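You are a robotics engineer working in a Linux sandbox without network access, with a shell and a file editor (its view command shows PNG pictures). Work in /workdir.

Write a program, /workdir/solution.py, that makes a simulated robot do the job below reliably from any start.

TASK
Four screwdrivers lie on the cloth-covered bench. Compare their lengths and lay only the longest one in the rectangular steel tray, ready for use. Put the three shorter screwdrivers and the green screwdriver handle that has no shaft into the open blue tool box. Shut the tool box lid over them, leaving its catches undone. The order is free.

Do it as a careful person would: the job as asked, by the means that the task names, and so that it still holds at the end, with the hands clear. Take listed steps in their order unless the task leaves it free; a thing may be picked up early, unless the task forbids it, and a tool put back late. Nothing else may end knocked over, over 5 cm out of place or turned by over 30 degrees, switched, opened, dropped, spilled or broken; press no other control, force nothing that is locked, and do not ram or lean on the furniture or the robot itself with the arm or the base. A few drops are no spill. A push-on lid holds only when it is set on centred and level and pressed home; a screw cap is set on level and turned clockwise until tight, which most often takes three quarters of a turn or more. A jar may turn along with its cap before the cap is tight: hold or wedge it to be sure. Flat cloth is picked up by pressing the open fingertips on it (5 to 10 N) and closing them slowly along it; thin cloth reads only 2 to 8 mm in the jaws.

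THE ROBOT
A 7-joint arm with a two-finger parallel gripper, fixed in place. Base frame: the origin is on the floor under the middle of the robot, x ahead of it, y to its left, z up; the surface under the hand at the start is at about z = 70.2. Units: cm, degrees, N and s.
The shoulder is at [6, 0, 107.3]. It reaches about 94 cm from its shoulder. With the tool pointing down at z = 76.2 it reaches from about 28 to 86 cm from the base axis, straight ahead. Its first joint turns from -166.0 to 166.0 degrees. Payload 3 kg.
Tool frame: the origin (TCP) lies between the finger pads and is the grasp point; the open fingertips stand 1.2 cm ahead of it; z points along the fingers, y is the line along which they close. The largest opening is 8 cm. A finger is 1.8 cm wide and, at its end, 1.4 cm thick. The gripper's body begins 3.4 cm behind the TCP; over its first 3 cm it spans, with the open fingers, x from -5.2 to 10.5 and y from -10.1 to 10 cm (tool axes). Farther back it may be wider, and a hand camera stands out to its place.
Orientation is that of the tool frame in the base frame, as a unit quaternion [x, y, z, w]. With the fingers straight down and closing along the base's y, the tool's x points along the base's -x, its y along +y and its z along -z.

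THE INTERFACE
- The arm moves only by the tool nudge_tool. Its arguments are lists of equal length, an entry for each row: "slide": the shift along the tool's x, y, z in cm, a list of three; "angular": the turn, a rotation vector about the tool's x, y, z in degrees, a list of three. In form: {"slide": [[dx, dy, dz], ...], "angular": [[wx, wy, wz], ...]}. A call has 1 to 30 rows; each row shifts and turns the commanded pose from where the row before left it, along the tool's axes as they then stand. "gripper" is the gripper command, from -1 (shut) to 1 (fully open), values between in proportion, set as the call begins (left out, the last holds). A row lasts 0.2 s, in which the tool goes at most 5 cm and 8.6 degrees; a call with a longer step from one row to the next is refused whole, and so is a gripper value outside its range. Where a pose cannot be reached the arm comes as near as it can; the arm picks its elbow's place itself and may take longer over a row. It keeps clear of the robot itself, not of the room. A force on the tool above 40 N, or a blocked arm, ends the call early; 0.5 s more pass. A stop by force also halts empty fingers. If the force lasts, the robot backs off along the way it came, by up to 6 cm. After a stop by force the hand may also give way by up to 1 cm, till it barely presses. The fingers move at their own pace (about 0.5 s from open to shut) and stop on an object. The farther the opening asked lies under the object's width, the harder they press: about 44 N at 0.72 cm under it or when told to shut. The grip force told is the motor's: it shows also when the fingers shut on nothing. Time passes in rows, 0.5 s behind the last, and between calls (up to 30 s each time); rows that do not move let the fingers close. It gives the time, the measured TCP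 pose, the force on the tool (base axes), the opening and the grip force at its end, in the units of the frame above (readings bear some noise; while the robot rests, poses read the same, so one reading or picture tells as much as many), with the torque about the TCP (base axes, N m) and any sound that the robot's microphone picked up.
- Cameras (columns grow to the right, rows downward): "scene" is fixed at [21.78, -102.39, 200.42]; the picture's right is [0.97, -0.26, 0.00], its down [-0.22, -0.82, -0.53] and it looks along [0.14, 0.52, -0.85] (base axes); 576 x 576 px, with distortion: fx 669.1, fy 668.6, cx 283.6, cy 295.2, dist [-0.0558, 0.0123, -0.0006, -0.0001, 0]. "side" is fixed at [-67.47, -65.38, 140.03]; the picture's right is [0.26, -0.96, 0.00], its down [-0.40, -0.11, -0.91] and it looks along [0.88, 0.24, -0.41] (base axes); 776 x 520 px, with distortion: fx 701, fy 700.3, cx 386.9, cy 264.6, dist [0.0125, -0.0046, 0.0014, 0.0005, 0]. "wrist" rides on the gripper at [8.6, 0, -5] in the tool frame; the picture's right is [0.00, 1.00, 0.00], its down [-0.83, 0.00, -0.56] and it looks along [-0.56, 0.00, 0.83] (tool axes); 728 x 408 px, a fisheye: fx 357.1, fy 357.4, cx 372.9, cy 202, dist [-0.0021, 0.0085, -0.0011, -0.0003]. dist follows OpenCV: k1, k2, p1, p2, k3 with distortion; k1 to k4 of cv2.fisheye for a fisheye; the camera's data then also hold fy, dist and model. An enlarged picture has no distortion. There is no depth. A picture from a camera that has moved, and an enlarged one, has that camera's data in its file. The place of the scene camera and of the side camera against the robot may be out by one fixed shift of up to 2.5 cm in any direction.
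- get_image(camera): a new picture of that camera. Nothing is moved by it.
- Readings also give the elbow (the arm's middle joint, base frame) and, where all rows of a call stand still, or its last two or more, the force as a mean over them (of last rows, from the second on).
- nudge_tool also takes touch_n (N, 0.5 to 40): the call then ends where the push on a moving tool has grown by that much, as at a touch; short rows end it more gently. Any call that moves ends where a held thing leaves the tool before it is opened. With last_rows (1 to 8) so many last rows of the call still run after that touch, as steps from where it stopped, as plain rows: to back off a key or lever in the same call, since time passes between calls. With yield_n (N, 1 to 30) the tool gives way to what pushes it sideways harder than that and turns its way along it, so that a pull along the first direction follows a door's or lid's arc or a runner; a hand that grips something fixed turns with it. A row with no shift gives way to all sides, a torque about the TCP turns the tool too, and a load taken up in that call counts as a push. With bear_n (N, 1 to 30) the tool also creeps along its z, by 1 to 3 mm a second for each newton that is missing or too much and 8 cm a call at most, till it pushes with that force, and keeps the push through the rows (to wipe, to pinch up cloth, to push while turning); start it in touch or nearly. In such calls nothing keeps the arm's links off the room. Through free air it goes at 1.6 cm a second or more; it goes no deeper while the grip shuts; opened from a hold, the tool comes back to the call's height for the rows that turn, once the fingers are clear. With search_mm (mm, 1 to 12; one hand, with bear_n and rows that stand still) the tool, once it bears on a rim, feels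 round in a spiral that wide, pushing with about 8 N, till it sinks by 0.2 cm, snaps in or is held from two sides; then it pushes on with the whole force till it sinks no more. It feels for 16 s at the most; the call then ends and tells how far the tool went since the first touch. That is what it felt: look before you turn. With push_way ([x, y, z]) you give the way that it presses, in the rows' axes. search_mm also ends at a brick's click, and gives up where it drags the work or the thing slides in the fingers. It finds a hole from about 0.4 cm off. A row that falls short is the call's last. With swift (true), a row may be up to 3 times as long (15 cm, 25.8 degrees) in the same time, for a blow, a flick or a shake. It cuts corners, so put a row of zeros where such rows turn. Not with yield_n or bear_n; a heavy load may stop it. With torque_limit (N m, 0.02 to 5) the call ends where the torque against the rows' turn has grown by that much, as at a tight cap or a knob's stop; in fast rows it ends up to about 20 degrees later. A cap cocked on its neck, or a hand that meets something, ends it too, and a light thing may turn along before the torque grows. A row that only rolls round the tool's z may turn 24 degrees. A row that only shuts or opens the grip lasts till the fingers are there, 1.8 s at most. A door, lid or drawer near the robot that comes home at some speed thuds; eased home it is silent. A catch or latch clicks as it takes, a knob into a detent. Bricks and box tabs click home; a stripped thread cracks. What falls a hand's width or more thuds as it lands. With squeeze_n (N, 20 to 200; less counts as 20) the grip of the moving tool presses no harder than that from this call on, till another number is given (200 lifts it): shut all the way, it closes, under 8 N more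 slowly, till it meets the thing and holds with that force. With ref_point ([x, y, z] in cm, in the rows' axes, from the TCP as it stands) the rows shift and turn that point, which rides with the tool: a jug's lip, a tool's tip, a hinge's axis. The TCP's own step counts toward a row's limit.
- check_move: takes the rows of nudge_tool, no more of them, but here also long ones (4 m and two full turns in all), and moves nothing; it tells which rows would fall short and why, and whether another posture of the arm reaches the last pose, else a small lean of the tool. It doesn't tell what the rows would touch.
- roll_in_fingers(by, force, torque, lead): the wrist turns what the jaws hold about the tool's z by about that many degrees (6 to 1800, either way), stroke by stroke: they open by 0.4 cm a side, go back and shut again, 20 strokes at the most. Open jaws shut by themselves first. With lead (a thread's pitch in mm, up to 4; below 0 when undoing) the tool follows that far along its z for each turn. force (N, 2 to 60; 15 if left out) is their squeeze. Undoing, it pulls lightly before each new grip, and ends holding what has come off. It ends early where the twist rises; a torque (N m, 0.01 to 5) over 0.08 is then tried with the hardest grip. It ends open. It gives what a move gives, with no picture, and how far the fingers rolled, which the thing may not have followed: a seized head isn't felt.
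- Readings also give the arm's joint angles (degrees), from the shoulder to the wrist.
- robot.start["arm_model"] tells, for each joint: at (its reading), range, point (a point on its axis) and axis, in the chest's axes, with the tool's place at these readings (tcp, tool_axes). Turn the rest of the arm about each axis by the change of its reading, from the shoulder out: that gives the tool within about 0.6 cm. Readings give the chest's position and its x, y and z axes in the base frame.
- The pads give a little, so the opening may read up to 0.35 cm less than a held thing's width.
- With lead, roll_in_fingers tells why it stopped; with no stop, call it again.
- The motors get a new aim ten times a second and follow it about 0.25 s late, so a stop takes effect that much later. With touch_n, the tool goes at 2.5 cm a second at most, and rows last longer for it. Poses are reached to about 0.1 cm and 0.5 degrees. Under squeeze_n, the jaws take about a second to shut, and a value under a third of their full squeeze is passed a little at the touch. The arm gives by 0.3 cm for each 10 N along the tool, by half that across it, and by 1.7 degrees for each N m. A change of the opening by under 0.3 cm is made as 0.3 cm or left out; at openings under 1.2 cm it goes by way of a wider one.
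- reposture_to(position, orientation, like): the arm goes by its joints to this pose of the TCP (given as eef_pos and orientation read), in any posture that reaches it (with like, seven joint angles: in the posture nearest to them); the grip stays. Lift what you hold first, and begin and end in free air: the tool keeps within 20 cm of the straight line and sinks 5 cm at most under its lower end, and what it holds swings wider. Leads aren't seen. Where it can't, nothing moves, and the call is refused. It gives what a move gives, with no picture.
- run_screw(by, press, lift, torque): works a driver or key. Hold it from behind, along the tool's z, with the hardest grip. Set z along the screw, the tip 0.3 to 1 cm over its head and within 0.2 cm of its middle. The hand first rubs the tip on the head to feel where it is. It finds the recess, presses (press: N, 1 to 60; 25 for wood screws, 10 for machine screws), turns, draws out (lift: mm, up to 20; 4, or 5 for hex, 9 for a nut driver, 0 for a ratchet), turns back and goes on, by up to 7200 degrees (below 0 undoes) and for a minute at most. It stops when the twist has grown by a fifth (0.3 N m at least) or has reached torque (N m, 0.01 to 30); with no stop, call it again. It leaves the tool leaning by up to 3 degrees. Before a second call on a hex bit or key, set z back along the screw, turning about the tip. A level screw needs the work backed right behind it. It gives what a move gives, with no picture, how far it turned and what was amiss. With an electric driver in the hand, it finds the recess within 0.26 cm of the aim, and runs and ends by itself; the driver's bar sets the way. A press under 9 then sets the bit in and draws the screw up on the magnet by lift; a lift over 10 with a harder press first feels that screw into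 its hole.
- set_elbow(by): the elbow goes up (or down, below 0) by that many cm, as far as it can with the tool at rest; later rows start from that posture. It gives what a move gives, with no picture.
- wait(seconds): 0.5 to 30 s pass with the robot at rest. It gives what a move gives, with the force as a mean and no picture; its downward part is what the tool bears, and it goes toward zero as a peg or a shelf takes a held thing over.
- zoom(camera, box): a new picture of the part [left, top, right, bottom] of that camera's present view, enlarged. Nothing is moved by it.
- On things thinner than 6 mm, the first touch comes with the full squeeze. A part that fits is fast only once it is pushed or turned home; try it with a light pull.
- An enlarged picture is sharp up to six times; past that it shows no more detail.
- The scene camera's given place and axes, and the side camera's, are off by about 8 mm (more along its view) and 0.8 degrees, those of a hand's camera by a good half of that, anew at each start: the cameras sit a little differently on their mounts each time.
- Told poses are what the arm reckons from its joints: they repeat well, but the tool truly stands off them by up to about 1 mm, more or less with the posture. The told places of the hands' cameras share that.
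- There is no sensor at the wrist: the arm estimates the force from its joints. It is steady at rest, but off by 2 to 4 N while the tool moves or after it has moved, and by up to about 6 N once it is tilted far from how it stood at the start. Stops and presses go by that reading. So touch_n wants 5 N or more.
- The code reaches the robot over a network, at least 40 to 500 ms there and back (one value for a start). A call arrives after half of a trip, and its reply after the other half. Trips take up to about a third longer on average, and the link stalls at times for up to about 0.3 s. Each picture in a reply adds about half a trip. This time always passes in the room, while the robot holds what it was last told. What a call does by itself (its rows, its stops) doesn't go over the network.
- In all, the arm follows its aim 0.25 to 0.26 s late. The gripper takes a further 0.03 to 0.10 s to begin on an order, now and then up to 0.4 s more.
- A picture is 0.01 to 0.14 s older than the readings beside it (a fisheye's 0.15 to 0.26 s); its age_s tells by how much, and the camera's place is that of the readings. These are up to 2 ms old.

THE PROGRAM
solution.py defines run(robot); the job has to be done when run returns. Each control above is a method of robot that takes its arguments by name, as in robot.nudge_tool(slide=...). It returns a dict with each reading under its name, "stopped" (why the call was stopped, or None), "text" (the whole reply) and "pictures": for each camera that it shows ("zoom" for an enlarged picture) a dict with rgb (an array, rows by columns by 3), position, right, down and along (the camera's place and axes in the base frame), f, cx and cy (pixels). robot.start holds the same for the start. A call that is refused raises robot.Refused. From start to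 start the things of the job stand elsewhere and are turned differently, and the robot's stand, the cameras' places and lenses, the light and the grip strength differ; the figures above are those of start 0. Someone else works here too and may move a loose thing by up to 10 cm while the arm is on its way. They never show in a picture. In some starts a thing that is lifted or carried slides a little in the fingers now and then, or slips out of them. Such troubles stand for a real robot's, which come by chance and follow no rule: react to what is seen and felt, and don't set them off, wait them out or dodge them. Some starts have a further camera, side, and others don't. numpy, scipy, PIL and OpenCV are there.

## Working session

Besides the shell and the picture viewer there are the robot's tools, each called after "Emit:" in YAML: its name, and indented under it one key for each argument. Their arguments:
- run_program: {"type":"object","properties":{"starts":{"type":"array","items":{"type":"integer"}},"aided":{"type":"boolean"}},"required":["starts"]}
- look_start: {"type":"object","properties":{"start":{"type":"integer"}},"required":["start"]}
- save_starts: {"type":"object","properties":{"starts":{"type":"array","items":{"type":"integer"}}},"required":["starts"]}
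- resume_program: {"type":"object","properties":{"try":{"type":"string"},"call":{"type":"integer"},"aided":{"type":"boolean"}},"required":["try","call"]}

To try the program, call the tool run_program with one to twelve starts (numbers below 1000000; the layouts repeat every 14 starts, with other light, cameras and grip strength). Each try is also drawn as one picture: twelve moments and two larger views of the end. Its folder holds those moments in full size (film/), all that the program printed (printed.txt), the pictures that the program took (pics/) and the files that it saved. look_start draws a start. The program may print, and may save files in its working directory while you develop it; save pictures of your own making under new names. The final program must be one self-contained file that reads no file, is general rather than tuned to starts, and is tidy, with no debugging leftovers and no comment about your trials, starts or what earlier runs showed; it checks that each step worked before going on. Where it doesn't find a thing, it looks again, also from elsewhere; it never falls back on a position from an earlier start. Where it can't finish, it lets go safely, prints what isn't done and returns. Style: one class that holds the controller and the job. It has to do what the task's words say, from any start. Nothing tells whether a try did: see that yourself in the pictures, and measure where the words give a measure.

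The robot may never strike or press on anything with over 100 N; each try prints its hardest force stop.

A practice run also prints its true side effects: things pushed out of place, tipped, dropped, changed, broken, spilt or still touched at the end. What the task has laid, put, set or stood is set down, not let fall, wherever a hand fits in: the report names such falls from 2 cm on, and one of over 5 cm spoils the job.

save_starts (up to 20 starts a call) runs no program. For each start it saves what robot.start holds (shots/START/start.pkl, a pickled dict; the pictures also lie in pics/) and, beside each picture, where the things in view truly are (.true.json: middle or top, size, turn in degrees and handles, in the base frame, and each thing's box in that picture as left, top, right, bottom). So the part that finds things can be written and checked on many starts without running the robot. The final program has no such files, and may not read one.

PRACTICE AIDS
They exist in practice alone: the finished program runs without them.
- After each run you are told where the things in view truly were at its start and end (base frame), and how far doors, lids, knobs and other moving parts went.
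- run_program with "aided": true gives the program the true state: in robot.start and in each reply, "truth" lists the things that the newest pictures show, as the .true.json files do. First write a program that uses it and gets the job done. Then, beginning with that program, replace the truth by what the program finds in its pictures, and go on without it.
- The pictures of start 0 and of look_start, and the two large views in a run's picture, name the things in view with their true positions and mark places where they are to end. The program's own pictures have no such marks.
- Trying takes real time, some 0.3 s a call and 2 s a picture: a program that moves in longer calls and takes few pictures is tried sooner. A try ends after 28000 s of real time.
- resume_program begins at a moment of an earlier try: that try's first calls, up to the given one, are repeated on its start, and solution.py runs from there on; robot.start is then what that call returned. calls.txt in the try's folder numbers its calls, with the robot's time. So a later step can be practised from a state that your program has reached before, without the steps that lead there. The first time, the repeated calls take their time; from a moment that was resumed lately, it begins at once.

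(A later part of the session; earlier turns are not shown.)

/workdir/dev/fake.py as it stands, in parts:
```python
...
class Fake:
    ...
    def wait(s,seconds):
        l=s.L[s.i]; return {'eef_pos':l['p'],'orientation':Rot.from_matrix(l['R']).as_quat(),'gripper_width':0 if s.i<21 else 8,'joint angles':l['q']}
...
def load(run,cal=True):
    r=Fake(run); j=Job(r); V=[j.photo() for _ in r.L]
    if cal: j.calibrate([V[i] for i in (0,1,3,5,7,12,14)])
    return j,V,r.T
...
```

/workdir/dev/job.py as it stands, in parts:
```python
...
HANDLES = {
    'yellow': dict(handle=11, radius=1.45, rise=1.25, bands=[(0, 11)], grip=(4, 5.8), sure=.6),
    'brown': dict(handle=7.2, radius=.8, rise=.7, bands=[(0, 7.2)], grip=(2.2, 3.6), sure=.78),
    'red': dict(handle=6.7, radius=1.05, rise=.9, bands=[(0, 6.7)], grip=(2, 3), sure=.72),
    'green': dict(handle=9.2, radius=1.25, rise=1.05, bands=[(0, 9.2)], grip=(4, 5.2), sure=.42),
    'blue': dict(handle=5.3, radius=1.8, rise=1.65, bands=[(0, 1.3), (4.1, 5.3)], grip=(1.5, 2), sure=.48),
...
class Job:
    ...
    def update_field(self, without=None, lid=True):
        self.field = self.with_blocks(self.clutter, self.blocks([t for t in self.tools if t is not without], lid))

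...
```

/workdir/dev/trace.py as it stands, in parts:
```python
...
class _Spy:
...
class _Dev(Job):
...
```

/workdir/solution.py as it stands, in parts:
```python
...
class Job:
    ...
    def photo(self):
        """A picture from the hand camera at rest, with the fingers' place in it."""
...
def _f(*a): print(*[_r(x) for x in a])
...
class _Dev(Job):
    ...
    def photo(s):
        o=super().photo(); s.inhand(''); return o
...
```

Emit:
run_program:
  starts: [58,59,60,61,62,63]
  aided: true

```text
start 58: the program ran to its end; ended at 617 s after 275 calls; force stops 0; side effects: none; picture: runs/015_start58/film.png
truly, at the start (base frame, cm): large screwdriver middle [29.0, -28.3, 71.5], turned 32.0 degrees; tool tray top [56.1, -30.6, 70.6], turned -84.0 degrees; thin screwdriver middle [35.0, -44.1, 70.9], turned -141.0 degrees; toolbox top [76.6, 8.6, 70.6], turned -82.0 degrees; short screwdriver middle [29.3, -17.4, 71.1], turned -8.0 degrees; stubby screwdriver middle [24.6, -71.1, 71.8], turned -151.0 degrees; screwdriver handle middle [48.3, -52.7, 71.3], turned -24.0 degrees; tool box lid middle [91.9, 10.8, 87.6], turned to 104.8 degrees (shut 0.0, open 105.0); spray bottle trigger middle [49.4, 18.9, 92.7], turned to -0.0 degrees (shut 0.0, open 20.0); bulb switch rocker middle [86.8, 0.0, 134.3], turned to 7.0 degrees (shut -7.0, open 7.0); spray bottle middle [52.6, 17.0, 83.7], turned -30.0 degrees
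truly, at the end (base frame, cm): large screwdriver middle [56.4, -30.8, 71.9], turned -59.0 degrees; tool tray top [56.1, -30.6, 70.6], turned -84.0 degrees; thin screwdriver middle [75.1, 14.9, 71.3], turned 24.0 degrees; short screwdriver middle [76.9, 10.8, 71.5], turned 35.0 degrees; stubby screwdriver middle [78.4, 1.5, 72.2], turned 45.0 degrees; screwdriver handle middle [77.1, 5.7, 71.7], turned -148.0 degrees; tool box lid middle [76.2, 8.7, 83.8], turned to -0.0 degrees (shut 0.0, open 105.0); spray bottle trigger middle [49.4, 18.9, 92.7], turned to -0.0 degrees (shut 0.0, open 20.0); kitchen scale tare button middle [60.1, 40.0, 89.9], slid to -0.0 (shut 0.0, open 0.2); spray bottle middle [52.6, 17.0, 83.7], turned -30.0 degrees; kitchen scale middle [68.7, 45.5, 88.9], turned -90.0 degrees; tool box left catch middle [63.7, 17.0, 76.7], turned to 80.0 degrees (shut 0.0, open 80.0); bulb switch rocker middle [86.8, 0.0, 134.3], turned to 7.0 degrees (shut -7.0, open 7.0)
truly, parts that move: tool box lid turns from 0 (shut) to 105 (open) degrees: 104.8 at the start, -0 to 105 on the way, -0 at the end; spray bottle trigger turns from 0 (shut) to 20 (open) degrees: -0 at the start, -0 to -0 on the way, -0 at the end; bulb switch rocker turns from -7 (shut) to 7 (open) degrees: 7 at the start, 7 to 7 on the way, 7 at the end; tool box right catch turns from 0 (shut) to 80 (open) degrees: 80 at the start, 80 to 80 on the way, 80 at the end; tool box left catch turns from 0 (shut) to 80 (open) degrees: 80 at the start, 80 to 80 on the way, 80 at the end; kitchen scale tare button slides from 0 (shut) to 2 (open) mm: -0 at the start, -0 to -0 on the way, -0 at the end
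5.4, 73.2] [-147.0, 16.0, 0.0] fall 0.75 gap 0.7 39
  tight way 165 [0.0, 0.0] [0.0, 20.0] 43.77 0.4
  find 169 green 1 0.42 [48.51, -52.75] -26.0 ([0.2, 0.0, -0.0], -2)
The green tool: it is not where it was.
  tight way 169 [0.0, 20.0] [0.0, 0.0] 43.6 0.42
  find 179 green 3 0.77 [48.42, -52.59] -205.0 ([0.1, 0.1, -0.0], 179)
  plan 179 green [6.6, 7.7, 5.3, 6.1] pick [0.5, -0.0, 0.8, 0.8, 14.6] [-25.0, 6.0, 1.0] 2.2 put [77.0, 5.5, 73.2] [-148.0, 16.0, 0.0] fall 0.78 gap 0.67 39
  tight way 181 [0.0, 0.0] [0.0, 20.0] 42.78 0.45
  find 185 green 1 0.44 [48.43, -52.68] -206.0 ([0.1, 0.1, -0.0], 178)
  shut 188 2.43 19.6 [1.0, 0.8, -1.1]
  tight way 189 [0.0, 20.0] [8.0, 9.0] 52.04 0.39
  inhand  195 [-0.1, 0.0, 0.1] 9 2.43
      T 197 screwdriver handle [77.4, 5.7, 72.5] -> [77.3, 5.6, 71.7] -147.0 0
  find 201 green 1 0.87 [77.26, 5.71] -146.67 ([-0.0, -0.1, -0.0], 0)
  plan 201 blue [9.9, 4.9, 7.2, 2.6] pick [-0.2, -0.7, 0.8, 0.8, 4.2] [22.0, 21.0, 0.0] 20.0 put [76.5, -0.5, 72.8] [-137.0, 21.0, 6.0] fall 0.04 gap 0.36 41
  find 211 blue 1 0.93 [26.25, -70.18] -151.0 ([0.2, -0.0, 0.1], 0)
  shut 214 3.48 20.2 [0.4, 0.1, 0.7]
  inhand  223 [-0.2, -0.1, -0.0] 4 3.48
  find 229 blue 1 0.86 [77.18, 0.12] 46.87 ([0.3, 0.1, 0.1], 2)
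  tray 236 0.44 [56.08, -30.43, 73.0] 96.0
  find 236 yellow 2 1.07 [53.52, -25.57] -58.8 ([-0.1, 0.2, -0.0], 0)
  find 244 brown 2 0.73 [72.4, 13.74] 23.44 ([0.4, 0.2, 0.0], -1)
  find 244 red 2 1.04 [75.06, 9.51] 34.89 ([0.1, 0.1, 0.0], 0)
  find 244 green 2 0.79 [77.09, 5.71] -147.67 ([0.0, -0.2, -0.0], 0)
  find 244 blue 2 0.9 [76.85, -0.21] 46.87 ([-0.1, 0.1, 0.1], 2)
  box 253 [76.57, 8.76, 277.84, 105.76] 3 [(2.9, 0.07)]
  lidplan 253 [46.8, 32.3, 17.2, 14.9] 2.97 [92.12, 0.81, 98.08] [8.0, 41.0, 0.0] [8.0, 31.0, 0.0]
  shut 261 3.6 20.1 [3.8, -0.9, 2.4]
      T 262 tool box lid [91.9, 10.8, 87.6] -> [78.8, 9.0, 87.3] 25.2 
   STOP 262 nudge_tool stopped in row 23: the force on the tool changed by as much as was asked; the commanded pose now lies on the row's line, as far along as the tool got [70.15, -2.19, 89.39] [-5.3, -3.0, 0.5] 3.59
  glide short 262 8.01 [-5.3, -3.0, 0.5]
      T 263 tool box lid [78.8, 9.0, 87.3] -> [78.0, 8.9, 86.5] 18.8 
      T 265 tool box lid [78.0, 8.9, 86.5] -> [76.2, 8.7, 83.8] -0.0 
   SOUND 265 heard: thud
  glide short 265 0.34 [1.0, -1.9, -1.9]
  box 275 [76.17, 8.62, 277.72, 3.39] 3 [(6.1, 0.17)]
cloth [36.0, 37.0, 35.0]
end 275 616.7 1103.62 [-0.33, 0.84, 0.38, -0.11, -0.25, 0.63] 70.2

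start 59: the program ran to its end; ended at 567 s after 236 calls; force stops 0; side effects: none; picture: runs/015_start59/film.png
truly, at the start (base frame, cm): large screwdriver middle [32.8, -27.0, 71.5], turned 0.0 degrees; tool tray top [63.4, -35.7, 70.6], turned 178.0 degrees; thin screwdriver middle [38.3, -47.8, 70.9], turned 82.0 degrees; toolbox top [84.0, 1.1, 70.6], turned -90.0 degrees; short screwdriver middle [52.2, -20.2, 71.1], turned 30.0 degrees; stubby screwdriver middle [56.5, -65.5, 71.8], turned -75.0 degrees; screwdriver handle middle [34.7, -59.8, 71.3], turned -8.0 degrees; tool box lid middle [97.7, 1.1, 88.8], turned to 92.6 degrees (shut 0.0, open 105.0)
truly, at the end (base frame, cm): large screwdriver middle [62.5, -35.4, 71.9], turned -27.0 degrees; tool tray top [63.4, -35.7, 70.6], turned 178.0 degrees; thin screwdriver middle [83.3, 7.4, 71.3], turned -13.0 degrees; short screwdriver middle [83.7, 3.9, 71.5], turned -16.0 degrees; stubby screwdriver middle [82.0, -7.9, 72.2], turned -138.0 degrees; screwdriver handle middle [84.6, -2.2, 71.7], turned 158.0 degrees; tool box lid middle [83.7, 1.1, 83.8], turned to -0.0 degrees (shut 0.0, open 105.0); spray bottle trigger middle [56.8, 15.9, 92.7], turned to -0.0 degrees (shut 0.0, open 20.0); kitchen scale tare button middle [65.1, 40.0, 89.9], slid to -0.0 (shut 0.0, open 0.2); spray bottle middle [60.0, 14.0, 83.7], turned -30.0 degrees; bulb switch rocker middle [91.8, 0.0, 134.3], turned to 7.0 degrees (shut -7.0, open 7.0); tool box left catch middle [72.5, 11.0, 76.7], turned to 80.0 degrees (shut 0.0, open 80.0); kitchen scale middle [73.7, 45.5, 88.9], turned -90.0 degrees
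truly, parts that move: tool box lid turns from 0 (shut) to 105 (open) degrees: 92.6 at the start, -0 to 92.9 on the way, -0 at the end; spray bottle trigger turns from 0 (shut) to 20 (open) degrees: -0 at the start, -0 to -0 on the way, -0 at the end; tool box right catch turns from 0 (shut) to 80 (open) degrees: 80 at the start, 80 to 80 on the way, 80 at the end; tool box left catch turns from 0 (shut) to 80 (open) degrees: 80 at the start, 80 to 80 on the way, 80 at the end; kitchen scale tare button slides from 0 (shut) to 2 (open) mm: -0 at the start, -0 to -0 on the way, -0 at the end; bulb switch rocker turns from -7 (shut) to 7 (open) degrees: 7 at the start, 7 to 7 on the way, 7 at the end
0.9] 82.0 ([0.2, 0.2, 0.0], 0)
  shut 99 1.41 37.8 [2.9, -0.1, 1.6]
  inhand  106 [-0.2, 0.0, -0.1] 11 1.41
      T 108 thin screwdriver [83.4, 7.2, 71.7] -> [83.3, 7.4, 71.3] -14.0 0
  find 112 brown 1 0.53 [80.19, 8.04] -12.28 ([0.2, -0.1, 0.0], 2)
  plan 112 red [11.6, 10.6, 11.0, 6.3] pick [-0.2, 0.3, 0.8, 0.8, 7.0] [-150.0, 4.0, 0.0] 1.44 put [80.6, 4.9, 73.8] [161.0, 14.0, -1.0] fall 0.95 gap 0.62 39
  find 119 red 1 1.15 [50.41, -21.18] 30.0 ([0.3, 0.0, 0.0], 0)
  shut 122 1.94 38.1 [2.0, 1.1, 2.6]
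  inhand  129 [-0.4, -0.0, 0.1] 10 1.94
      T 131 short screwdriver [83.5, 3.9, 72.6] -> [83.7, 4.0, 71.5] -16.0 0
  find 135 red 1 0.92 [81.91, 4.48] -17.8 ([0.5, -0.0, 0.0], -2)
  plan 135 green [6.0, 5.6, 11.3, 11.6] pick [0.8, 0.3, 0.8, 0.9, 7.9] [173.0, 18.0, -1.0] 12.1 put [84.0, -1.9, 72.5] [-21.0, 20.0, -0.0] fall 0.12 gap 1.0 32
  find 143 green 1 0.82 [35.09, -59.84] -188.0 ([0.4, 0.0, -0.0], -180)
  shut 146 2.38 37.5 [3.5, 0.4, 1.7]
  inhand  153 [-0.3, 0.0, -0.0] 2 2.38
  find 159 green 1 0.56 [84.17, -2.03] 158.54 ([0.4, 0.1, -0.0], 1)
  plan 159 blue [13.6, 24.6, 10.9, 21.5] pick [3.9, 0.6, 0.7, 0.8, 1.8] [-78.0, 19.0, 4.0] 1.48 put [84.0, -5.8, 74.1] [-144.0, 9.0, 6.0] fall 0.88 gap 0.54 39
  find 167 blue 1 0.72 [55.67, -63.25] -77.0 ([-0.3, -0.2, 0.1], -2)
  shut 170 3.55 37.8 [1.5, -0.2, 2.8]
  inhand  178 [0.4, 0.2, -0.1] 10 3.55
      T 180 stubby screwdriver [81.7, -7.9, 73.0] -> [82.0, -7.9, 72.2] -138.0 0
  find 184 blue 1 0.77 [83.86, -6.17] -139.72 ([-0.4, -0.0, 0.1], -2)
  tray 192 0.57 [63.25, -35.68, 73.0] -2.0
  find 192 yellow 2 1.05 [57.22, -32.69] -25.67 ([-0.1, 0.0, -0.0], 1)
  find 200 brown 2 0.68 [80.02, 8.2] -14.28 ([0.0, -0.0, 0.0], 0)
  find 200 red 2 1.15 [81.41, 4.57] -16.8 ([-0.0, -0.1, 0.0], -1)
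  find 200 green 2 0.69 [84.51, -2.2] 158.54 ([0.0, 0.1, -0.0], 1)
  find 200 blue 2 1.0 [83.44, -6.59] -139.72 ([0.2, -0.0, 0.1], -2)
  box 210 [83.96, 1.06, 269.89, 92.63] 3 [(2.9, 0.11)]
  lidplan 210 [43.4, 29.5, 15.2, 12.3] 4.94 [94.08, -8.96, 98.94] [-0.0, 35.0, 0.0] [-0.0, 27.0, 0.0]
  shut 222 3.59 19.6 [1.0, -1.3, 5.8]
      T 223 tool box lid [97.7, 1.1, 88.7] -> [83.7, 1.1, 83.8] -0.0 
   STOP 223 nudge_tool stopped in row 29: the held thing left the tool; the commanded pose is now the measured one [73.95, -8.97, 82.26] [2.4, 1.5, 2.0] 1.56
   SOUND 223 heard: thud
  box 236 [83.75, 1.15, 270.23, 1.51] 3 [(7.1, 0.17)]
cloth [33.0, 34.0, 32.0]
end 236 566.4 946.21 [0.14, -0.45, 0.87, -0.31, 0.18, -0.42] 70.2

start 60: the program ran to its end; ended at 451 s after 221 calls; force stops 0; side effects: black screwdriver was dropped, not set down; thin screwdriver was let fall 16 cm into its place; picture: runs/015_start60/film.png
truly, at the start (base frame, cm): large screwdriver middle [21.4, -36.2, 71.5], turned 86.0 degrees; tool tray top [56.0, -30.0, 70.6], turned -88.0 degrees; thin screwdriver middle [38.7, -37.1, 70.9], turned -20.0 degrees; toolbox top [79.0, 1.5, 70.6], turned -90.0 degrees; short screwdriver middle [38.8, -19.1, 71.1], turned 0.0 degrees; stubby screwdriver middle [37.0, -61.5, 71.8], turned -30.0 degrees; screwdriver handle middle [38.6, -71.7, 71.3], turned -118.0 degrees; tool box lid middle [92.7, 1.5, 88.8], turned to 92.6 degrees (shut 0.0, open 105.0)
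truly, at the end (base frame, cm): large screwdriver middle [55.7, -30.3, 71.9], turned -112.0 degrees; tool tray top [56.0, -30.0, 70.6], turned -88.0 degrees; thin screwdriver middle [78.8, 11.1, 71.3], turned 32.0 degrees; short screwdriver middle [77.9, 3.6, 71.5], turned -1.0 degrees; stubby screwdriver middle [80.0, -6.2, 72.2], turned 35.0 degrees; screwdriver handle middle [77.7, -1.5, 71.7], turned -143.0 degrees; tool box lid middle [78.6, 1.5, 83.8], turned to -0.0 degrees (shut 0.0, open 105.0); spray bottle trigger middle [51.8, 16.4, 92.7], turned to -0.0 degrees (shut 0.0, open 20.0); kitchen scale tare button middle [60.1, 40.0, 89.9], slid to -0.0 (shut 0.0, open 0.2); spray bottle middle [55.0, 14.5, 83.7], turned -30.0 degrees; tool box left catch middle [67.3, 11.5, 76.7], turned to 80.0 degrees (shut 0.0, open 80.0); kitchen scale middle [68.7, 45.5, 88.9], turned -90.0 degrees
truly, parts that move: tool box lid turns from 0 (shut) to 105 (open) degrees: 92.6 at the start, -0 to 93.7 on the way, -0 at the end; spray bottle trigger turns from 0 (shut) to 20 (open) degrees: -0 at the start, -0 to -0 on the way, -0 at the end; tool box right catch turns from 0 (shut) to 80 (open) degrees: 80 at the start, 80 to 80 on the way, 80 at the end; tool box left catch turns from 0 (shut) to 80 (open) degrees: 80 at the start, 80 to 80 on the way, 80 at the end; kitchen scale tare button slides from 0 (shut) to 2 (open) mm: -0 at the start, -0 to -0 on the way, -0 at the end
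] 7.42 put [74.7, 7.0, 72.5] [-168.0, 10.0, -1.0] fall 0.17 gap 1.27 33
  find 83 brown 1 1.04 [35.82, -36.09] -20.0 ([0.3, -0.0, 0.0], 0)
  shut 86 1.4 37.5 [-0.4, -0.5, 0.1]
   STOP 90 reposture_to the held thing left the tool; the commanded pose is now the measured one [72.45, 6.64, 87.35] [-1.0, 0.1, -2.5] 0.0
The brown tool: it slipped out of the fingers.
      T 91 thin screwdriver [78.9, 10.3, 72.1] -> [79.0, 11.1, 71.3] 32.0 120
  find 99 brown 3 0.73 [76.09, 9.25] 32.0 ([-0.0, -0.0, 0.0], 0)
  plan 99 red [12.7, 7.0, 9.5, 2.6] pick [-0.0, -0.0, 0.8, 0.8, -2.3] [-179.0, 11.0, 0.0] 6.65 put [74.8, 3.5, 72.4] [179.0, 11.0, 0.0] fall 0.06 gap 0.84 40
  find 105 red 1 1.15 [36.74, -19.1] 0.0 ([0.3, -0.0, 0.0], 0)
  shut 108 1.93 37.1 [-0.8, -0.4, 0.2]
  inhand  114 [-0.3, 0.0, -0.2] 6 1.93
  find 120 red 1 0.89 [76.29, 3.65] -0.81 ([0.5, 0.0, 0.0], 0)
  plan 120 green [7.4, 4.4, 5.5, 4.3] pick [0.0, 0.2, 0.8, 0.8, -11.1] [-117.0, 17.0, -0.0] 3.97 put [77.7, -1.6, 72.6] [-145.0, 19.0, 3.0] fall 0.13 gap 1.07 32
  find 129 green 1 0.79 [38.59, -71.58] -117.0 ([-0.1, -0.1, -0.0], 1)
  shut 132 2.38 37.1 [1.6, -2.2, 2.1]
  inhand  141 [-0.1, 0.0, -0.2] 4 2.34
  find 147 green 1 0.85 [77.9, -1.55] 36.06 ([0.0, 0.0, -0.0], -180)
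  plan 147 blue [6.4, 8.4, 6.3, 3.3] pick [-1.1, 0.0, 0.8, 0.8, -0.3] [153.0, 17.0, 1.0] 6.82 put [78.1, -7.7, 73.0] [-146.0, 19.0, 8.0] fall 0.14 gap 0.34 41
  find 156 blue 1 0.92 [35.42, -60.66] -30.0 ([0.3, -0.1, 0.1], 0)
  shut 159 3.46 36.8 [-1.6, -1.2, -0.1]
  inhand  168 [-0.4, -0.0, -0.2] 6 3.39
  find 174 blue 1 0.76 [78.62, -7.17] 37.08 ([0.3, 0.1, 0.1], 2)
  tray 181 0.53 [55.83, -30.01, 73.0] 92.0
  find 181 yellow 2 1.01 [57.75, -24.98] -111.09 ([0.2, -0.1, -0.0], 1)
  find 190 brown 2 0.73 [76.09, 9.25] 32.0 ([-0.0, -0.0, 0.0], 0)
  find 190 red 2 1.07 [75.63, 3.56] -0.81 ([-0.1, -0.1, 0.0], 0)
  find 190 green 2 0.79 [77.73, -1.72] 36.06 ([0.3, 0.1, -0.0], -180)
  find 190 blue 2 0.84 [78.2, -7.51] 36.08 ([-0.2, 0.0, 0.1], 1)
  box 199 [78.87, 1.44, -90.22, 92.94] 3 [(3.9, 0.12)]
  lidplan 199 [43.3, 29.1, 14.1, 12.6] 4.65 [89.09, -8.6, 98.94] [-0.0, 34.0, 0.0] [-0.0, 25.0, 0.0]
  shut 207 3.6 17.5 [-2.0, 0.5, 2.7]
      T 208 tool box lid [92.7, 1.5, 88.7] -> [78.9, 1.5, 84.4] 3.9 
      T 209 tool box lid [78.9, 1.5, 84.4] -> [78.6, 1.5, 83.8] -0.0 
   SOUND 209 heard: thud
  box 221 [78.52, 1.39, -89.72, 2.53] 3 [(7.4, 0.21)]
cloth [38.0, 39.0, 39.0]
end 221 451.1 838.09 [0.04, -0.32, 0.25, 0.05, 0.33, -0.16] 70.2

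start 61: the program ran to its end; ended at 451 s after 218 calls; force stops 0; side effects: none; picture: runs/015_start61/film.png
truly, at the start (base frame, cm): large screwdriver middle [31.1, -28.4, 71.5], turned -109.0 degrees; tool tray top [58.7, -33.3, 70.6], turned 76.0 degrees; thin screwdriver middle [44.2, -39.3, 70.9], turned -88.0 degrees; toolbox top [81.8, 5.8, 70.6], turned -83.0 degrees; short screwdriver middle [49.8, -9.0, 71.1], turned 149.0 degrees; stubby screwdriver middle [35.6, -48.3, 71.8], turned 17.0 degrees; screwdriver handle middle [46.9, -59.1, 71.3], turned 154.0 degrees; tool box lid middle [97.2, 7.6, 87.6], turned to 105.0 degrees (shut 0.0, open 105.0)
truly, at the end (base frame, cm): large screwdriver middle [58.5, -33.6, 71.9], turned -128.0 degrees; tool tray top [58.7, -33.3, 70.6], turned 76.0 degrees; thin screwdriver middle [80.5, 12.9, 71.3], turned 21.0 degrees; short screwdriver middle [81.1, 6.6, 71.5], turned 168.0 degrees; stubby screwdriver middle [81.7, -0.9, 72.2], turned 26.0 degrees; screwdriver handle middle [79.6, 3.0, 71.7], turned 179.0 degrees; tool box lid middle [81.6, 6.2, 83.8], turned to -0.0 degrees (shut 0.0, open 105.0); spray bottle trigger middle [53.7, 18.9, 92.7], turned to -0.0 degrees (shut 0.0, open 20.0); kitchen scale tare button middle [65.1, 40.0, 89.9], slid to -0.0 (shut 0.0, open 0.2); spray bottle middle [56.9, 17.0, 83.7], turned -30.0 degrees; kitchen scale middle [73.7, 45.5, 88.9], turned -90.0 degrees; tool box left catch middle [69.4, 15.0, 76.7], turned to 80.0 degrees (shut 0.0, open 80.0); bulb switch rocker middle [91.8, 0.0, 134.3], turned to 7.0 degrees (shut -7.0, open 7.0)
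truly, parts that move: tool box lid turns from 0 (shut) to 105 (open) degrees: 105 at the start, -0 to 105 on the way, -0 at the end; spray bottle trigger turns from 0 (shut) to 20 (open) degrees: -0 at the start, -0 to -0 on the way, -0 at the end; tool box right catch turns from 0 (shut) to 80 (open) degrees: 80 at the start, 80 to 80 on the way, 80 at the end; tool box left catch turns from 0 (shut) to 80 (open) degrees: 80 at the start, 80 to 80 on the way, 80 at the end; kitchen scale tare button slides from 0 (shut) to 2 (open) mm: -0 at the start, -0 to -0 on the way, -0 at the end; bulb switch rocker turns from -7 (shut) to 7 (open) degrees: 7 at the start, 7 to 7 on the way, 7 at the end
     T 115 short screwdriver [81.3, 6.0, 71.8] -> [81.0, 6.1, 71.5] 169.0 0
  find 119 red 1 1.13 [83.2, 5.7] 169.39 ([0.1, -0.0, 0.0], 0)
  plan 119 green [7.0, 6.8, 6.2, 6.0] pick [-0.3, 0.1, 0.8, 0.8, -2.6] [154.0, 3.0, 0.0] 4.66 put [79.0, 2.2, 72.6] [-179.0, 5.0, -1.0] fall 0.21 gap 0.62 39
  find 128 green 1 0.81 [47.01, -59.02] -206.0 ([-0.1, -0.1, -0.0], 0)
  shut 131 2.36 25.8 [0.3, 1.3, 0.2]
  inhand  139 [-0.1, -0.0, 0.0] 5 2.36
      T 141 screwdriver handle [79.6, 2.3, 72.0] -> [79.5, 2.6, 71.7] 179.0 0
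  find 145 green 1 0.85 [79.57, 2.71] -1.11 ([-0.1, -0.1, -0.0], 180)
  plan 145 blue [6.6, 3.1, 7.1, 3.0] pick [-2.5, -0.0, 0.8, 0.8, -1.2] [-163.0, 20.0, 3.0] 9.09 put [79.6, -2.3, 73.1] [-154.0, 21.0, 10.0] fall 0.14 gap 0.49 41
  find 153 blue 1 0.96 [33.83, -48.68] 17.0 ([0.3, 0.2, 0.1], 0)
  shut 156 3.47 26.1 [0.5, 3.4, 1.6]
  inhand  163 [-0.1, -0.1, -0.2] 5 3.38
  find 169 blue 1 0.92 [79.99, -2.03] 28.5 ([0.3, 0.2, 0.1], 1)
  tray 178 0.52 [58.67, -33.18, 73.0] 76.0
  find 178 yellow 2 1.13 [62.26, -28.79] -128.01 ([-0.3, 0.0, -0.0], 0)
  find 186 brown 2 0.69 [77.52, 11.46] 22.16 ([0.3, 0.1, 0.0], 0)
  find 186 red 2 1.14 [83.2, 5.78] 169.39 ([0.1, -0.1, 0.0], 0)
  find 186 green 2 0.75 [79.24, 2.63] -1.11 ([0.3, -0.0, -0.0], 180)
  find 186 blue 2 0.92 [79.58, -2.28] 27.5 ([-0.2, 0.2, 0.1], 0)
  box 196 [81.75, 5.95, 276.76, 106.03] 3 [(3.0, 0.09)]
  lidplan 196 [46.5, 34.1, 69.1, 65.2] 17.71 [94.93, 17.58, 98.09] [7.0, 36.0, 0.0] [7.0, 7.0, 0.0]
  shut 204 3.6 18.3 [3.6, -0.3, 3.9]
      T 205 thin screwdriver [80.4, 12.5, 71.3] -> [80.5, 12.9, 71.3] 21.0 0
      T 205 short screwdriver [81.0, 6.1, 71.5] -> [81.1, 6.6, 71.5] 168.0 0
      T 205 stubby screwdriver [81.7, -1.3, 72.2] -> [81.7, -0.9, 72.2] 26.0 0
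      T 205 screwdriver handle [79.5, 2.6, 71.7] -> [79.6, 3.0, 71.7] 179.0 0
      T 205 tool box lid [97.2, 7.6, 87.6] -> [81.7, 6.2, 83.8] 0.3 
      T 205 tool box left catch [69.2, 14.4, 76.7] -> [69.4, 15.0, 76.7] 80.0 
      T 205 tool box [81.7, 5.8, 75.0] -> [81.8, 6.2, 75.0] -84.0 0
      T 205 tool box right catch [71.6, -5.5, 76.7] -> [71.5, -4.9, 76.7] 80.0 
   STOP 205 nudge_tool stopped in row 25: the held thing left the tool; the commanded pose is now the measured one [73.66, 15.14, 90.52] [0.3, 0.2, 1.0] 0.0
   SOUND 205 heard: thud
  glide short 205 4.41 [0.3, 0.2, 1.0]
  box 218 [81.62, 6.16, 275.8, 1.93] 3 [(5.7, 0.13)]
cloth [41.0, 40.0, 38.0]
end 218 450.9 832.2 [0.23, 0.16, 1.66, 0.01, 0.09, 0.64] 70.2

start 62: the program ran to its end; ended at 630 s after 260 calls; force stops 0; side effects: none; picture: runs/015_start62/film.png
truly, at the start (base frame, cm): large screwdriver middle [28.8, -21.7, 71.5], turned -110.0 degrees; tool tray top [62.8, -28.9, 70.6], turned 179.0 degrees; thin screwdriver middle [37.2, -34.4, 70.9], turned 91.0 degrees; toolbox top [84.0, 5.3, 70.6], turned -90.0 degrees; short screwdriver middle [45.5, -11.3, 71.1], turned -165.0 degrees; stubby screwdriver middle [59.5, -52.3, 71.8], turned -68.0 degrees; screwdriver handle middle [45.2, -64.4, 71.3], turned 81.0 degrees; tool box lid middle [97.7, 5.3, 88.8], turned to 92.6 degrees (shut 0.0, open 105.0); spray bottle trigger middle [56.8, 20.1, 92.7], turned to -0.0 degrees (shut 0.0, open 20.0)
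truly, at the end (base frame, cm): large screwdriver middle [63.3, -29.1, 71.9], turned -25.0 degrees; tool tray top [62.8, -28.9, 70.6], turned 179.0 degrees; thin screwdriver middle [83.7, 11.4, 71.3], turned 13.0 degrees; short screwdriver middle [82.9, 5.9, 71.5], turned 0.0 degrees; stubby screwdriver middle [86.8, -3.7, 72.2], turned -40.0 degrees; screwdriver handle middle [85.0, 2.0, 71.7], turned -162.0 degrees; tool box lid middle [84.1, 5.1, 83.8], turned to -0.0 degrees (shut 0.0, open 105.0); spray bottle trigger middle [56.8, 20.1, 92.7], turned to -0.0 degrees (shut 0.0, open 20.0); spray bottle middle [60.0, 18.2, 83.7], turned -30.0 degrees; kitchen scale tare button middle [65.1, 45.0, 89.9], slid to -0.0 (shut 0.0, open 0.2); bulb switch rocker middle [91.8, 5.0, 134.3], turned to 7.0 degrees (shut -7.0, open 7.0); tool box left catch middle [72.7, 14.9, 76.7], turned to 80.0 degrees (shut 0.0, open 80.0); kitchen scale middle [73.7, 50.5, 88.9], turned -90.0 degrees
truly, parts that move: tool box lid turns from 0 (shut) to 105 (open) degrees: 92.6 at the start, -0 to 92.9 on the way, -0 at the end; spray bottle trigger turns from 0 (shut) to 20 (open) degrees: -0 at the start, -0 to -0 on the way, -0 at the end; tool box right catch turns from 0 (shut) to 80 (open) degrees: 80 at the start, 80 to 80 on the way, 80 at the end; tool box left catch turns from 0 (shut) to 80 (open) degrees: 80 at the start, 80 to 80 on the way, 80 at the end; kitchen scale tare button slides from 0 (shut) to 2 (open) mm: -0 at the start, -0 to -0 on the way, -0 at the end; bulb switch rocker turns from -7 (shut) to 7 (open) degrees: 7 at the start, 7 to 7 on the way, 7 at the end
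e [18.1, 24.1, 18.7, 18.8] pick [6.9, 10.0, 0.7, 0.9, 6.8] [-61.0, 39.0, 9.0] 1.38 put [83.3, -1.6, 75.6] [-26.0, 21.0, -9.0] fall 1.48 gap 0.98 43
  find 183 blue 1 0.85 [58.67, -50.43] -243.0 ([0.1, -0.1, 0.1], -175)
  plan 183 blue [31.6, 22.3, 26.9, 22.6] pick [-12.7, -1.3, 0.8, 0.6, 18.3] [-67.0, 10.0, 13.0] 0.85 put [84.2, -4.2, 74.8] [-29.0, 23.0, -12.0] fall 1.11 gap 1.16 32
  find 190 blue 1 0.76 [58.43, -50.09] -72.0 ([-0.3, -0.2, 0.1], -4)
The blue tool: its place is unsure.
  plan 190 blue [22.3, 28.1, 24.0, 22.9] pick [6.7, 19.2, 0.7, 0.7, 17.7] [-59.0, 41.0, 9.0] 1.24 put [83.7, -1.2, 75.6] [-29.0, 22.0, -9.0] fall 1.5 gap 0.98 43
  find 197 blue 1 0.91 [58.76, -50.34] -73.0 ([0.0, 0.0, 0.1], -5)
  shut 200 3.72 23.2 [-0.7, 0.2, 0.9]
  inhand  208 [0.1, -0.6, -0.3] 20 3.55
      T 210 stubby screwdriver [86.3, -3.6, 73.5] -> [86.2, -3.6, 72.2] -41.0 0
      T 210 screwdriver handle [84.7, 1.7, 71.7] -> [84.6, 2.1, 71.7] -163.0 0
  find 214 blue 1 0.8 [84.38, -2.37] -40.54 ([-0.1, -0.3, 0.1], 0)
  tray 221 0.47 [62.66, -28.93, 73.0] -1.0
  find 221 yellow 2 1.07 [57.85, -26.56] -24.11 ([-0.2, 0.0, -0.0], 1)
  find 228 brown 2 0.57 [80.44, 10.76] 12.51 ([0.3, -0.1, 0.0], 1)
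  find 228 red 2 1.11 [80.23, 6.04] -1.02 ([-0.0, -0.1, 0.0], 0)
  find 228 green 2 0.74 [84.58, 2.04] -162.77 ([0.0, 0.1, -0.0], 0)
  find 228 blue 2 0.81 [84.71, -2.46] -41.54 ([0.2, -0.1, 0.1], -1)
  box 238 [84.12, 5.31, 270.02, 92.84] 3 [(2.9, 0.11)]
  lidplan 238 [42.8, 29.4, 13.9, 11.8] 4.65 [94.35, -4.68, 98.94] [0.0, 34.0, 0.0] [0.0, 28.0, 0.0]
  shut 246 3.6 18.8 [1.1, 0.3, 2.0]
      T 247 short screwdriver [82.6, 6.0, 71.5] -> [82.9, 5.9, 71.5] 0.0 0
      T 247 stubby screwdriver [86.2, -3.7, 72.2] -> [86.8, -3.7, 72.2] -40.0 0
      T 247 screwdriver handle [84.6, 2.0, 71.7] -> [85.0, 2.0, 71.7] -162.0 0
      T 247 tool box lid [97.7, 5.3, 88.7] -> [84.1, 5.1, 83.8] -0.0 
      T 247 tool box right catch [72.5, -4.8, 76.7] -> [73.1, -5.1, 76.7] 80.0 
      T 247 tool box [83.9, 5.2, 75.0] -> [84.3, 5.2, 75.0] -89.0 0
      T 247 tool box left catch [72.4, 15.2, 76.7] -> [72.7, 14.9, 76.7] 80.0 
   STOP 247 nudge_tool stopped in row 25: the held thing left the tool; the commanded pose is now the measured one [75.3, -4.65, 86.73] [0.9, -0.6, -0.6] 0.0
   SOUND 247 heard: thud
  glide short 247 4.62 [0.9, -0.6, -0.6]
  box 260 [84.22, 5.24, 271.28, 1.63] 3 [(7.0, 0.18)]
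cloth [39.0, 39.0, 37.0]
end 260 629.0 1065.82 [-0.12, 0.49, -0.37, -0.21, -0.11, -0.25] 70.2

start 63: the program ran to its end; ended at 478 s after 233 calls; force stops 0; side effects: none; picture: runs/015_start63/film.png
truly, at the start (base frame, cm): large screwdriver middle [30.7, -10.9, 71.5], turned -122.0 degrees; tool tray top [57.2, -16.9, 70.6], turned -92.0 degrees; thin screwdriver middle [45.5, -13.3, 70.9], turned 82.0 degrees; toolbox top [81.1, 19.0, 70.6], turned -90.0 degrees; short screwdriver middle [50.2, 5.4, 71.1], turned -180.0 degrees; stubby screwdriver middle [49.1, -42.3, 71.8], turned -30.0 degrees; screwdriver handle middle [38.9, -57.5, 71.3], turned 110.0 degrees; tool box lid middle [96.6, 19.0, 87.6], turned to 105.0 degrees (shut 0.0, open 105.0); cable lock middle [86.4, -32.6, 95.1], turned -98.0 degrees; steel tray middle [57.2, -16.9, 71.6], turned -92.0 degrees
truly, at the end (base frame, cm): large screwdriver middle [56.6, -17.5, 71.9], turned 65.0 degrees; tool tray top [57.2, -16.9, 70.6], turned -92.0 degrees; thin screwdriver middle [80.1, 25.3, 71.3], turned 17.0 degrees; short screwdriver middle [82.3, 19.8, 71.5], turned -153.0 degrees; stubby screwdriver middle [82.4, 11.2, 72.2], turned 35.0 degrees; screwdriver handle middle [81.9, 15.6, 71.7], turned 22.0 degrees; tool box lid middle [80.7, 19.1, 83.8], turned to -0.0 degrees (shut 0.0, open 105.0); spray bottle trigger middle [53.9, 33.8, 92.7], turned to -0.0 degrees (shut 0.0, open 20.0); spray bottle middle [57.1, 32.0, 83.7], turned -30.0 degrees; kitchen scale tare button middle [65.1, 55.0, 89.9], slid to -0.0 (shut 0.0, open 0.2); tool box left catch middle [69.4, 29.1, 76.7], turned to 80.0 degrees (shut 0.0, open 80.0); bulb switch rocker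 middle [91.8, 15.0, 134.3], turned to 7.0 degrees (shut -7.0, open 7.0)
truly, parts that move: tool box lid turns from 0 (shut) to 105 (open) degrees: 105 at the start, -0 to 105 on the way, -0 at the end; tool box right catch turns from 0 (shut) to 80 (open) degrees: 80 at the start, 80 to 80 on the way, 80 at the end; spray bottle trigger turns from 0 (shut) to 20 (open) degrees: -0 at the start, -0 to -0 on the way, -0 at the end; tool box left catch turns from 0 (shut) to 80 (open) degrees: 80 at the start, 80 to 80 on the way, 80 at the end; bulb switch rocker turns from -7 (shut) to 7 (open) degrees: 7 at the start, 7 to 7 on the way, 7 at the end; kitchen scale tare button slides from 0 (shut) to 2 (open) mm: -0 at the start, -0 to -0 on the way, -0 at the end
an 102 red [21.5, 29.3, 25.0, 30.2] pick [-0.1, 1.9, 0.8, 0.8, -3.4] [-178.0, -19.0, -0.0] 0.76 put [76.8, 19.5, 72.6] [23.0, -15.0, 0.0] fall 0.39 gap 0.35 32
  find 110 red 1 1.08 [52.75, 5.57] -180.0 ([-0.2, -0.2, 0.0], 0)
  shut 113 1.96 21.1 [-0.9, 0.4, -0.4]
  inhand  121 [0.3, -0.1, 0.0] 4 1.96
   STOP 122 nudge_tool stopped in row 8: the force on the tool changed by as much as was asked; the commanded pose now lies on the row's line, as far along as the tool got [76.62, 19.28, 75.42] [1.5, -1.5, -3.5] 1.96
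  glide short 122 2.87 [1.5, -1.5, -3.5]
The red tool: it met something on the way down.
  plan 123 red [15.1, 14.9] pick put [84.7, 20.9, 72.4] [-153.0, -19.0, -0.0] fall 0.07 gap 0.27 32
  inhand  129 [0.2, 0.1, 0.0] 1 1.96
  find 135 red 1 1.0 [84.47, 21.0] -153.77 ([-0.1, -0.2, 0.0], -1)
  plan 135 green [3.8, 3.8, 7.2, 7.1] pick [0.2, -0.0, 0.8, 0.8, -3.8] [109.0, 19.0, -0.0] 8.61 put [81.4, 15.3, 72.5] [22.0, 20.0, 0.0] fall 0.12 gap 0.41 43
  find 145 green 1 0.81 [39.0, -57.42] -251.0 ([0.0, -0.1, -0.0], -1)
  shut 148 2.4 21.0 [-0.3, 0.2, -0.1]
  inhand  157 [0.1, 0.0, 0.0] 1 2.4
  find 163 green 1 0.53 [81.93, 15.63] -157.2 ([-0.0, 0.1, -0.0], -179)
  plan 163 blue [10.6, 4.7, 8.6, 3.9] pick [-1.5, 0.0, 0.8, 0.8, 0.2] [152.0, 14.0, 2.0] 2.27 put [80.2, 9.8, 73.2] [-144.0, 17.0, 9.0] fall 0.29 gap 0.4 39
  find 171 blue 1 0.88 [47.5, -41.26] -30.0 ([0.2, 0.1, 0.1], 0)
  shut 174 3.48 20.7 [0.0, 0.4, -1.4]
  inhand  182 [-0.2, -0.2, -0.0] 6 3.48
      T 184 stubby screwdriver [82.5, 11.2, 72.6] -> [82.7, 10.8, 72.3] 36.0 13
      T 186 stubby screwdriver [82.7, 10.8, 72.3] -> [82.5, 11.1, 72.2] 36.0 0
  find 188 blue 1 0.89 [80.85, 10.25] 36.95 ([0.3, 0.3, 0.1], 1)
  tray 195 0.63 [57.0, -16.68, 73.0] 89.0
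  find 195 yellow 2 1.14 [54.04, -22.47] 64.91 ([0.3, 0.2, -0.0], 0)
  find 202 brown 2 0.75 [76.89, 24.42] 17.21 ([0.0, 0.2, 0.0], 0)
  find 202 red 2 1.1 [84.22, 20.83] -152.77 ([0.2, -0.2, 0.0], 0)
  find 202 green 2 0.83 [81.93, 15.71] -158.2 ([0.0, 0.2, -0.0], 180)
  find 202 blue 2 0.93 [80.52, 9.92] 35.95 ([-0.2, 0.2, 0.1], 0)
  box 211 [80.78, 19.11, 270.17, 105.63] 3 [(2.9, 0.09)]
  lidplan 211 [61.3, 50.4, 17.2, 14.2] 2.44 [95.11, 9.15, 98.11] [0.0, 40.0, 0.0] [0.0, 26.0, 0.0]
  shut 219 3.58 20.8 [1.8, 1.7, 2.9]
      T 220 tool box lid [96.5, 19.1, 87.6] -> [80.7, 19.1, 83.8] 0.6 
  box 233 [80.54, 19.08, 269.95, 2.2] 3 [(6.6, 0.16)]
cloth [27.0, 29.0, 28.0]
end 233 477.7 863.06 [0.02, 0.01, -0.45, -0.24, -0.14, -0.01] 70.2
```

```bash
cd /workdir; sed -n 83,91p runs/015_start60/calls.txt; grep -A4 "plan.*brown" runs/015_start*/printed.txt | grep -v find | cut -c12-220; cat > dev/res.py <<'E'

def _resume(robot,run_dir,n):
    import gzip,pickle
    big=pickle.load(gzip.open(run_dir+'/big.pkl.gz')); big['clutter']=big['clutter'].astype(np.float32)
    j=_Dev.__new__(_Dev); j.__dict__.update(big); j.__dict__.update(pickle.load(open(run_dir+'/state%03d.pkl'%n,'rb')))
    j.robot=_Spy(robot); j.robot.n=CALL; j.state=robot.start; j._big=1
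    for t in j.tools: t.__dict__.update(HANDLES[t.colour])
    for t in robot.start.get('truth') or []: j.robot.T[t['name']]=t
    j.update_field(); return j
E
ls runs/015_start60/
```

```text
83 151.8 s get_image
84 157.9 s nudge_tool
85 158.9 s nudge_tool
86 160.0 s wait
87 165.5 s nudge_tool
88 167.8 s reposture_to
89 169.6 s reposture_to
90 171.1 s reposture_to
91 173.2 s reposture_to
art58/printed.txt:  plan 77 brown [15.8, 14.2, 13.2, 6.8] pick [0.1, 0.0, 0.8, 0.8, 1.1] [39.0, 8.0, -0.0] 3.35 put [71.7, 13.4, 72.6] [-160.0, 10.0, -2.0] fall 0.25 gap 1.4 32
art58/printed.txt-  shut 87 1.43 20.0 [0.1, -0.9, -0.1]
art58/printed.txt-  inhand  94 [-0.4, -0.0, 0.0] 4 1.43

art59/printed.txt:  plan 91 brown [18.1, 19.0, 15.9, 9.1] pick [0.1, 0.2, 0.8, 0.8, 1.6] [-99.0, 6.0, -0.0] 5.2 put [80.2, 7.8, 72.8] [168.0, 10.0, -10.0] fall 0.43 gap 1.33 32
art59/printed.txt-  shut 99 1.41 37.8 [2.9, -0.1, 1.6]
art59/printed.txt-  inhand  106 [-0.2, 0.0, -0.1] 11 1.41
art59/printed.txt-      T 108 thin screwdriver [83.4, 7.2, 71.7] -> [83.3, 7.4, 71.3] -14.0 0

art60/printed.txt:  plan 77 brown [18.3, 24.8, 14.7, 6.9] pick [0.1, -0.1, 0.8, 0.8, 1.8] [161.0, 8.0, -0.0] 7.42 put [74.7, 7.0, 72.5] [-168.0, 10.0, -1.0] fall 0.17 gap 1.27 33
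art60/printed.txt-  shut 86 1.4 37.5 [-0.4, -0.5, 0.1]
art60/printed.txt-   STOP 90 reposture_to the held thing left the tool; the commanded pose is now the measured one [72.45, 6.64, 87.35] [-1.0, 0.1, -2.5] 0.0
art60/printed.txt-The brown tool: it slipped out of the fingers.

art61/printed.txt:  plan 77 brown [16.9, 15.2, 14.8, 7.7] pick [-0.0, -0.0, 0.8, 0.8, -3.3] [92.0, 6.0, 0.0] 1.71 put [77.0, 10.7, 72.6] [-159.0, 8.0, -6.0] fall 0.29 gap 1.28 32
art61/printed.txt-  shut 86 1.43 25.9 [0.0, 0.5, 2.0]
art61/printed.txt-  inhand  91 [-0.2, 0.0, -0.1] 22 1.36
art61/printed.txt-      T 93 thin screwdriver [80.4, 12.2, 71.7] -> [80.4, 12.5, 71.3] 22.0 0

art62/printed.txt:  plan 89 brown [17.6, 18.2, 15.3, 8.3] pick [-0.0, -0.1, 0.8, 0.8, 0.4] [-89.0, 4.0, 0.0] 3.67 put [80.0, 10.5, 72.8] [-166.0, 7.0, -10.0] fall 0.4 gap 1.26 33
art62/printed.txt-      T 97 thin screwdriver [37.2, -34.4, 70.9] -> [36.9, -34.4, 70.9] 92.0 2
art62/printed.txt-  shut 98 1.44 22.7 [1.3, -0.1, 1.1]
art62/printed.txt-  inhand  104 [-0.2, 0.0, -0.1] 12 1.44

art63/printed.txt:  plan 81 brown [15.6, 13.7, 15.8, 8.4] pick [0.0, 0.1, 0.8, 0.7, 8.8] [-98.0, 5.0, -0.0] 0.48 put [76.7, 24.2, 72.8] [-167.0, 8.0, -7.0] fall 0.36 gap 1.33 33
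art63/printed.txt-      T 89 thin screwdriver [45.5, -13.3, 70.9] -> [45.2, -13.2, 70.9] 83.0 0
art63/printed.txt-  shut 90 1.44 21.3 [-0.2, 0.1, -1.7]
art63/printed.txt-  inhand  96 [-0.4, 0.0, -0.0] 8 1.44
big.pkl.gz
calls.txt
film
film.png
pics
printed.txt
solution.py
state056.pkl
state077.pkl
state099.pkl
state120.pkl
state147.pkl
state190.pkl
```

```bash
cd /workdir && cp runs/015_start60/solution.py solution.py && cat dev/res.py >> solution.py && cat >> solution.py <<'E'
CALL=87
def run(robot):
    j=_resume(robot,'/workdir/runs/015_start60',77)
    def tell():
        t=j.robot.T['thin screwdriver']; c=(np.array(t['centre'])-j.tcp)@j.axes
        _f(j.state['t'],c,t['tilt'],j.state['gripper_width'],j.state['grip_force'],j.state['stopped'])
    tell()
    for k in range(8):
        j.state=j.robot.wait(seconds=1); tell()
    j.photo()
    for k in range(8):
        s=1-2*(k%2); j.state=j.robot.nudge_tool(slide=[[0,3*s,0]]*6,angular=[[0,0,8*s]]*6); tell()
E
```

```text
(no output)
```

Emit:
resume_program:
  try: "015_start60"
  call: 87
  aided: true

```text
start 60: the program ran to its end; ended at 195 s after 18 calls; force stops 0; side effects: black screwdriver is still touched; picture: runs/016_start60/film.png
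truly, at the start (base frame, cm): large screwdriver middle [21.4, -36.2, 71.5], turned 86.0 degrees; tool tray top [56.0, -30.0, 70.6], turned -88.0 degrees; thin screwdriver middle [38.7, -37.1, 70.9], turned -20.0 degrees; toolbox top [79.0, 1.5, 70.6], turned -90.0 degrees; short screwdriver middle [38.8, -19.1, 71.1], turned 0.0 degrees; stubby screwdriver middle [37.0, -61.5, 71.8], turned -30.0 degrees; screwdriver handle middle [38.6, -71.7, 71.3], turned -118.0 degrees; tool box lid middle [92.7, 1.5, 88.8], turned to 92.6 degrees (shut 0.0, open 105.0)
truly, at the end (base frame, cm): large screwdriver middle [55.7, -30.3, 71.9], turned -112.0 degrees; tool tray top [56.0, -30.0, 70.6], turned -88.0 degrees; thin screwdriver middle [31.5, -30.4, 83.8], turned -20.0 degrees; toolbox top [79.0, 1.5, 70.6], turned -90.0 degrees; short screwdriver middle [38.8, -19.1, 71.1], turned 0.0 degrees; stubby screwdriver middle [37.0, -61.5, 71.8], turned -30.0 degrees; screwdriver handle middle [38.6, -71.7, 71.3], turned -118.0 degrees; tool box lid middle [92.7, 1.5, 88.8], turned to 92.6 degrees (shut 0.0, open 105.0); spanner middle [29.0, -7.5, 70.6], turned -10.0 degrees; steel tray middle [56.0, -30.0, 71.6], turned -88.0 degrees; grease brush middle [40.0, 2.5, 70.8], turned -78.0 degrees; steel tumbler middle [59.0, -9.5, 75.2], turned -90.0 degrees; steel parts dish middle [28.5, 9.5, 72.3], turned -90.0 degrees; grease tin middle [53.0, 0.5, 71.6], turned -80.0 degrees
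truly, parts that move: tool box lid turns from 0 (shut) to 105 (open) degrees: 92.6 at the start, 92.6 to 92.6 on the way, 92.6 at the end; spray bottle trigger turns from 0 (shut) to 20 (open) degrees: -0 at the start, -0 to -0 on the way, -0 at the end; tool box right catch turns from 0 (shut) to 80 (open) degrees: 80 at the start, 80 to 80 on the way, 80 at the end; tool box left catch turns from 0 (shut) to 80 (open) degrees: 80 at the start, 80 to 80 on the way, 80 at the end; kitchen scale tare button slides from 0 (shut) to 2 (open) mm: -0 at the start, -0 to -0 on the way, -0 at the end
165.5 [-3.97, 0.0, 0.34] 0 1.4 37.5 None
167.2 [-3.96, 0.01, 0.33] 0 1.4 37.3 None
168.8 [-3.96, 0.01, 0.33] 0 1.4 36.5 None
170.4 [-3.96, 0.01, 0.33] 0 1.4 36.7 None
172.1 [-3.96, 0.01, 0.33] 0 1.4 36.9 None
173.7 [-3.96, 0.01, 0.33] 0 1.4 36.7 None
175.3 [-3.96, 0.01, 0.33] 0 1.4 37.3 None
176.9 [-3.96, 0.01, 0.33] 0 1.4 36.7 None
178.6 [-3.96, 0.01, 0.33] 0 1.4 37.0 None
      T 98 thin screwdriver [38.4, -37.2, 82.9] -> [47.4, -26.0, 82.2] -68.0 7
181.7 [-3.88, -0.01, 0.37] 7 1.4 37.2 None
      T 99 thin screwdriver [47.4, -26.0, 82.2] -> [36.6, -35.5, 83.2] -20.0 0
183.5 [-3.9, 0.09, 0.36] 0 1.4 37.0 None
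      T 100 thin screwdriver [36.6, -35.5, 83.2] -> [45.7, -24.4, 82.3] -67.0 46
185.3 [-3.94, 0.03, 0.63] 46 1.26 36.5 None
      T 101 thin screwdriver [45.7, -24.4, 82.3] -> [34.9, -33.8, 83.2] -20.0 39
187.3 [-4.01, 0.04, 0.69] 39 1.26 37.5 None
      T 102 thin screwdriver [34.9, -33.8, 83.2] -> [43.9, -22.7, 82.5] -67.0 43
189.1 [-3.94, -0.03, 0.74] 43 1.23 37.0 None
      T 103 thin screwdriver [43.9, -22.7, 82.5] -> [33.2, -32.1, 83.5] -20.0 37
191.1 [-4.01, 0.06, 0.67] 37 1.23 37.3 None
      T 104 thin screwdriver [33.2, -32.1, 83.5] -> [42.3, -21.0, 82.8] -67.0 43
193.0 [-3.98, 0.08, 0.71] 43 1.23 36.6 None
      T 105 thin screwdriver [42.3, -21.0, 82.8] -> [31.5, -30.4, 83.8] -20.0 37
195.0 [-3.97, 0.08, 0.7] 37 1.23 36.9 None
```

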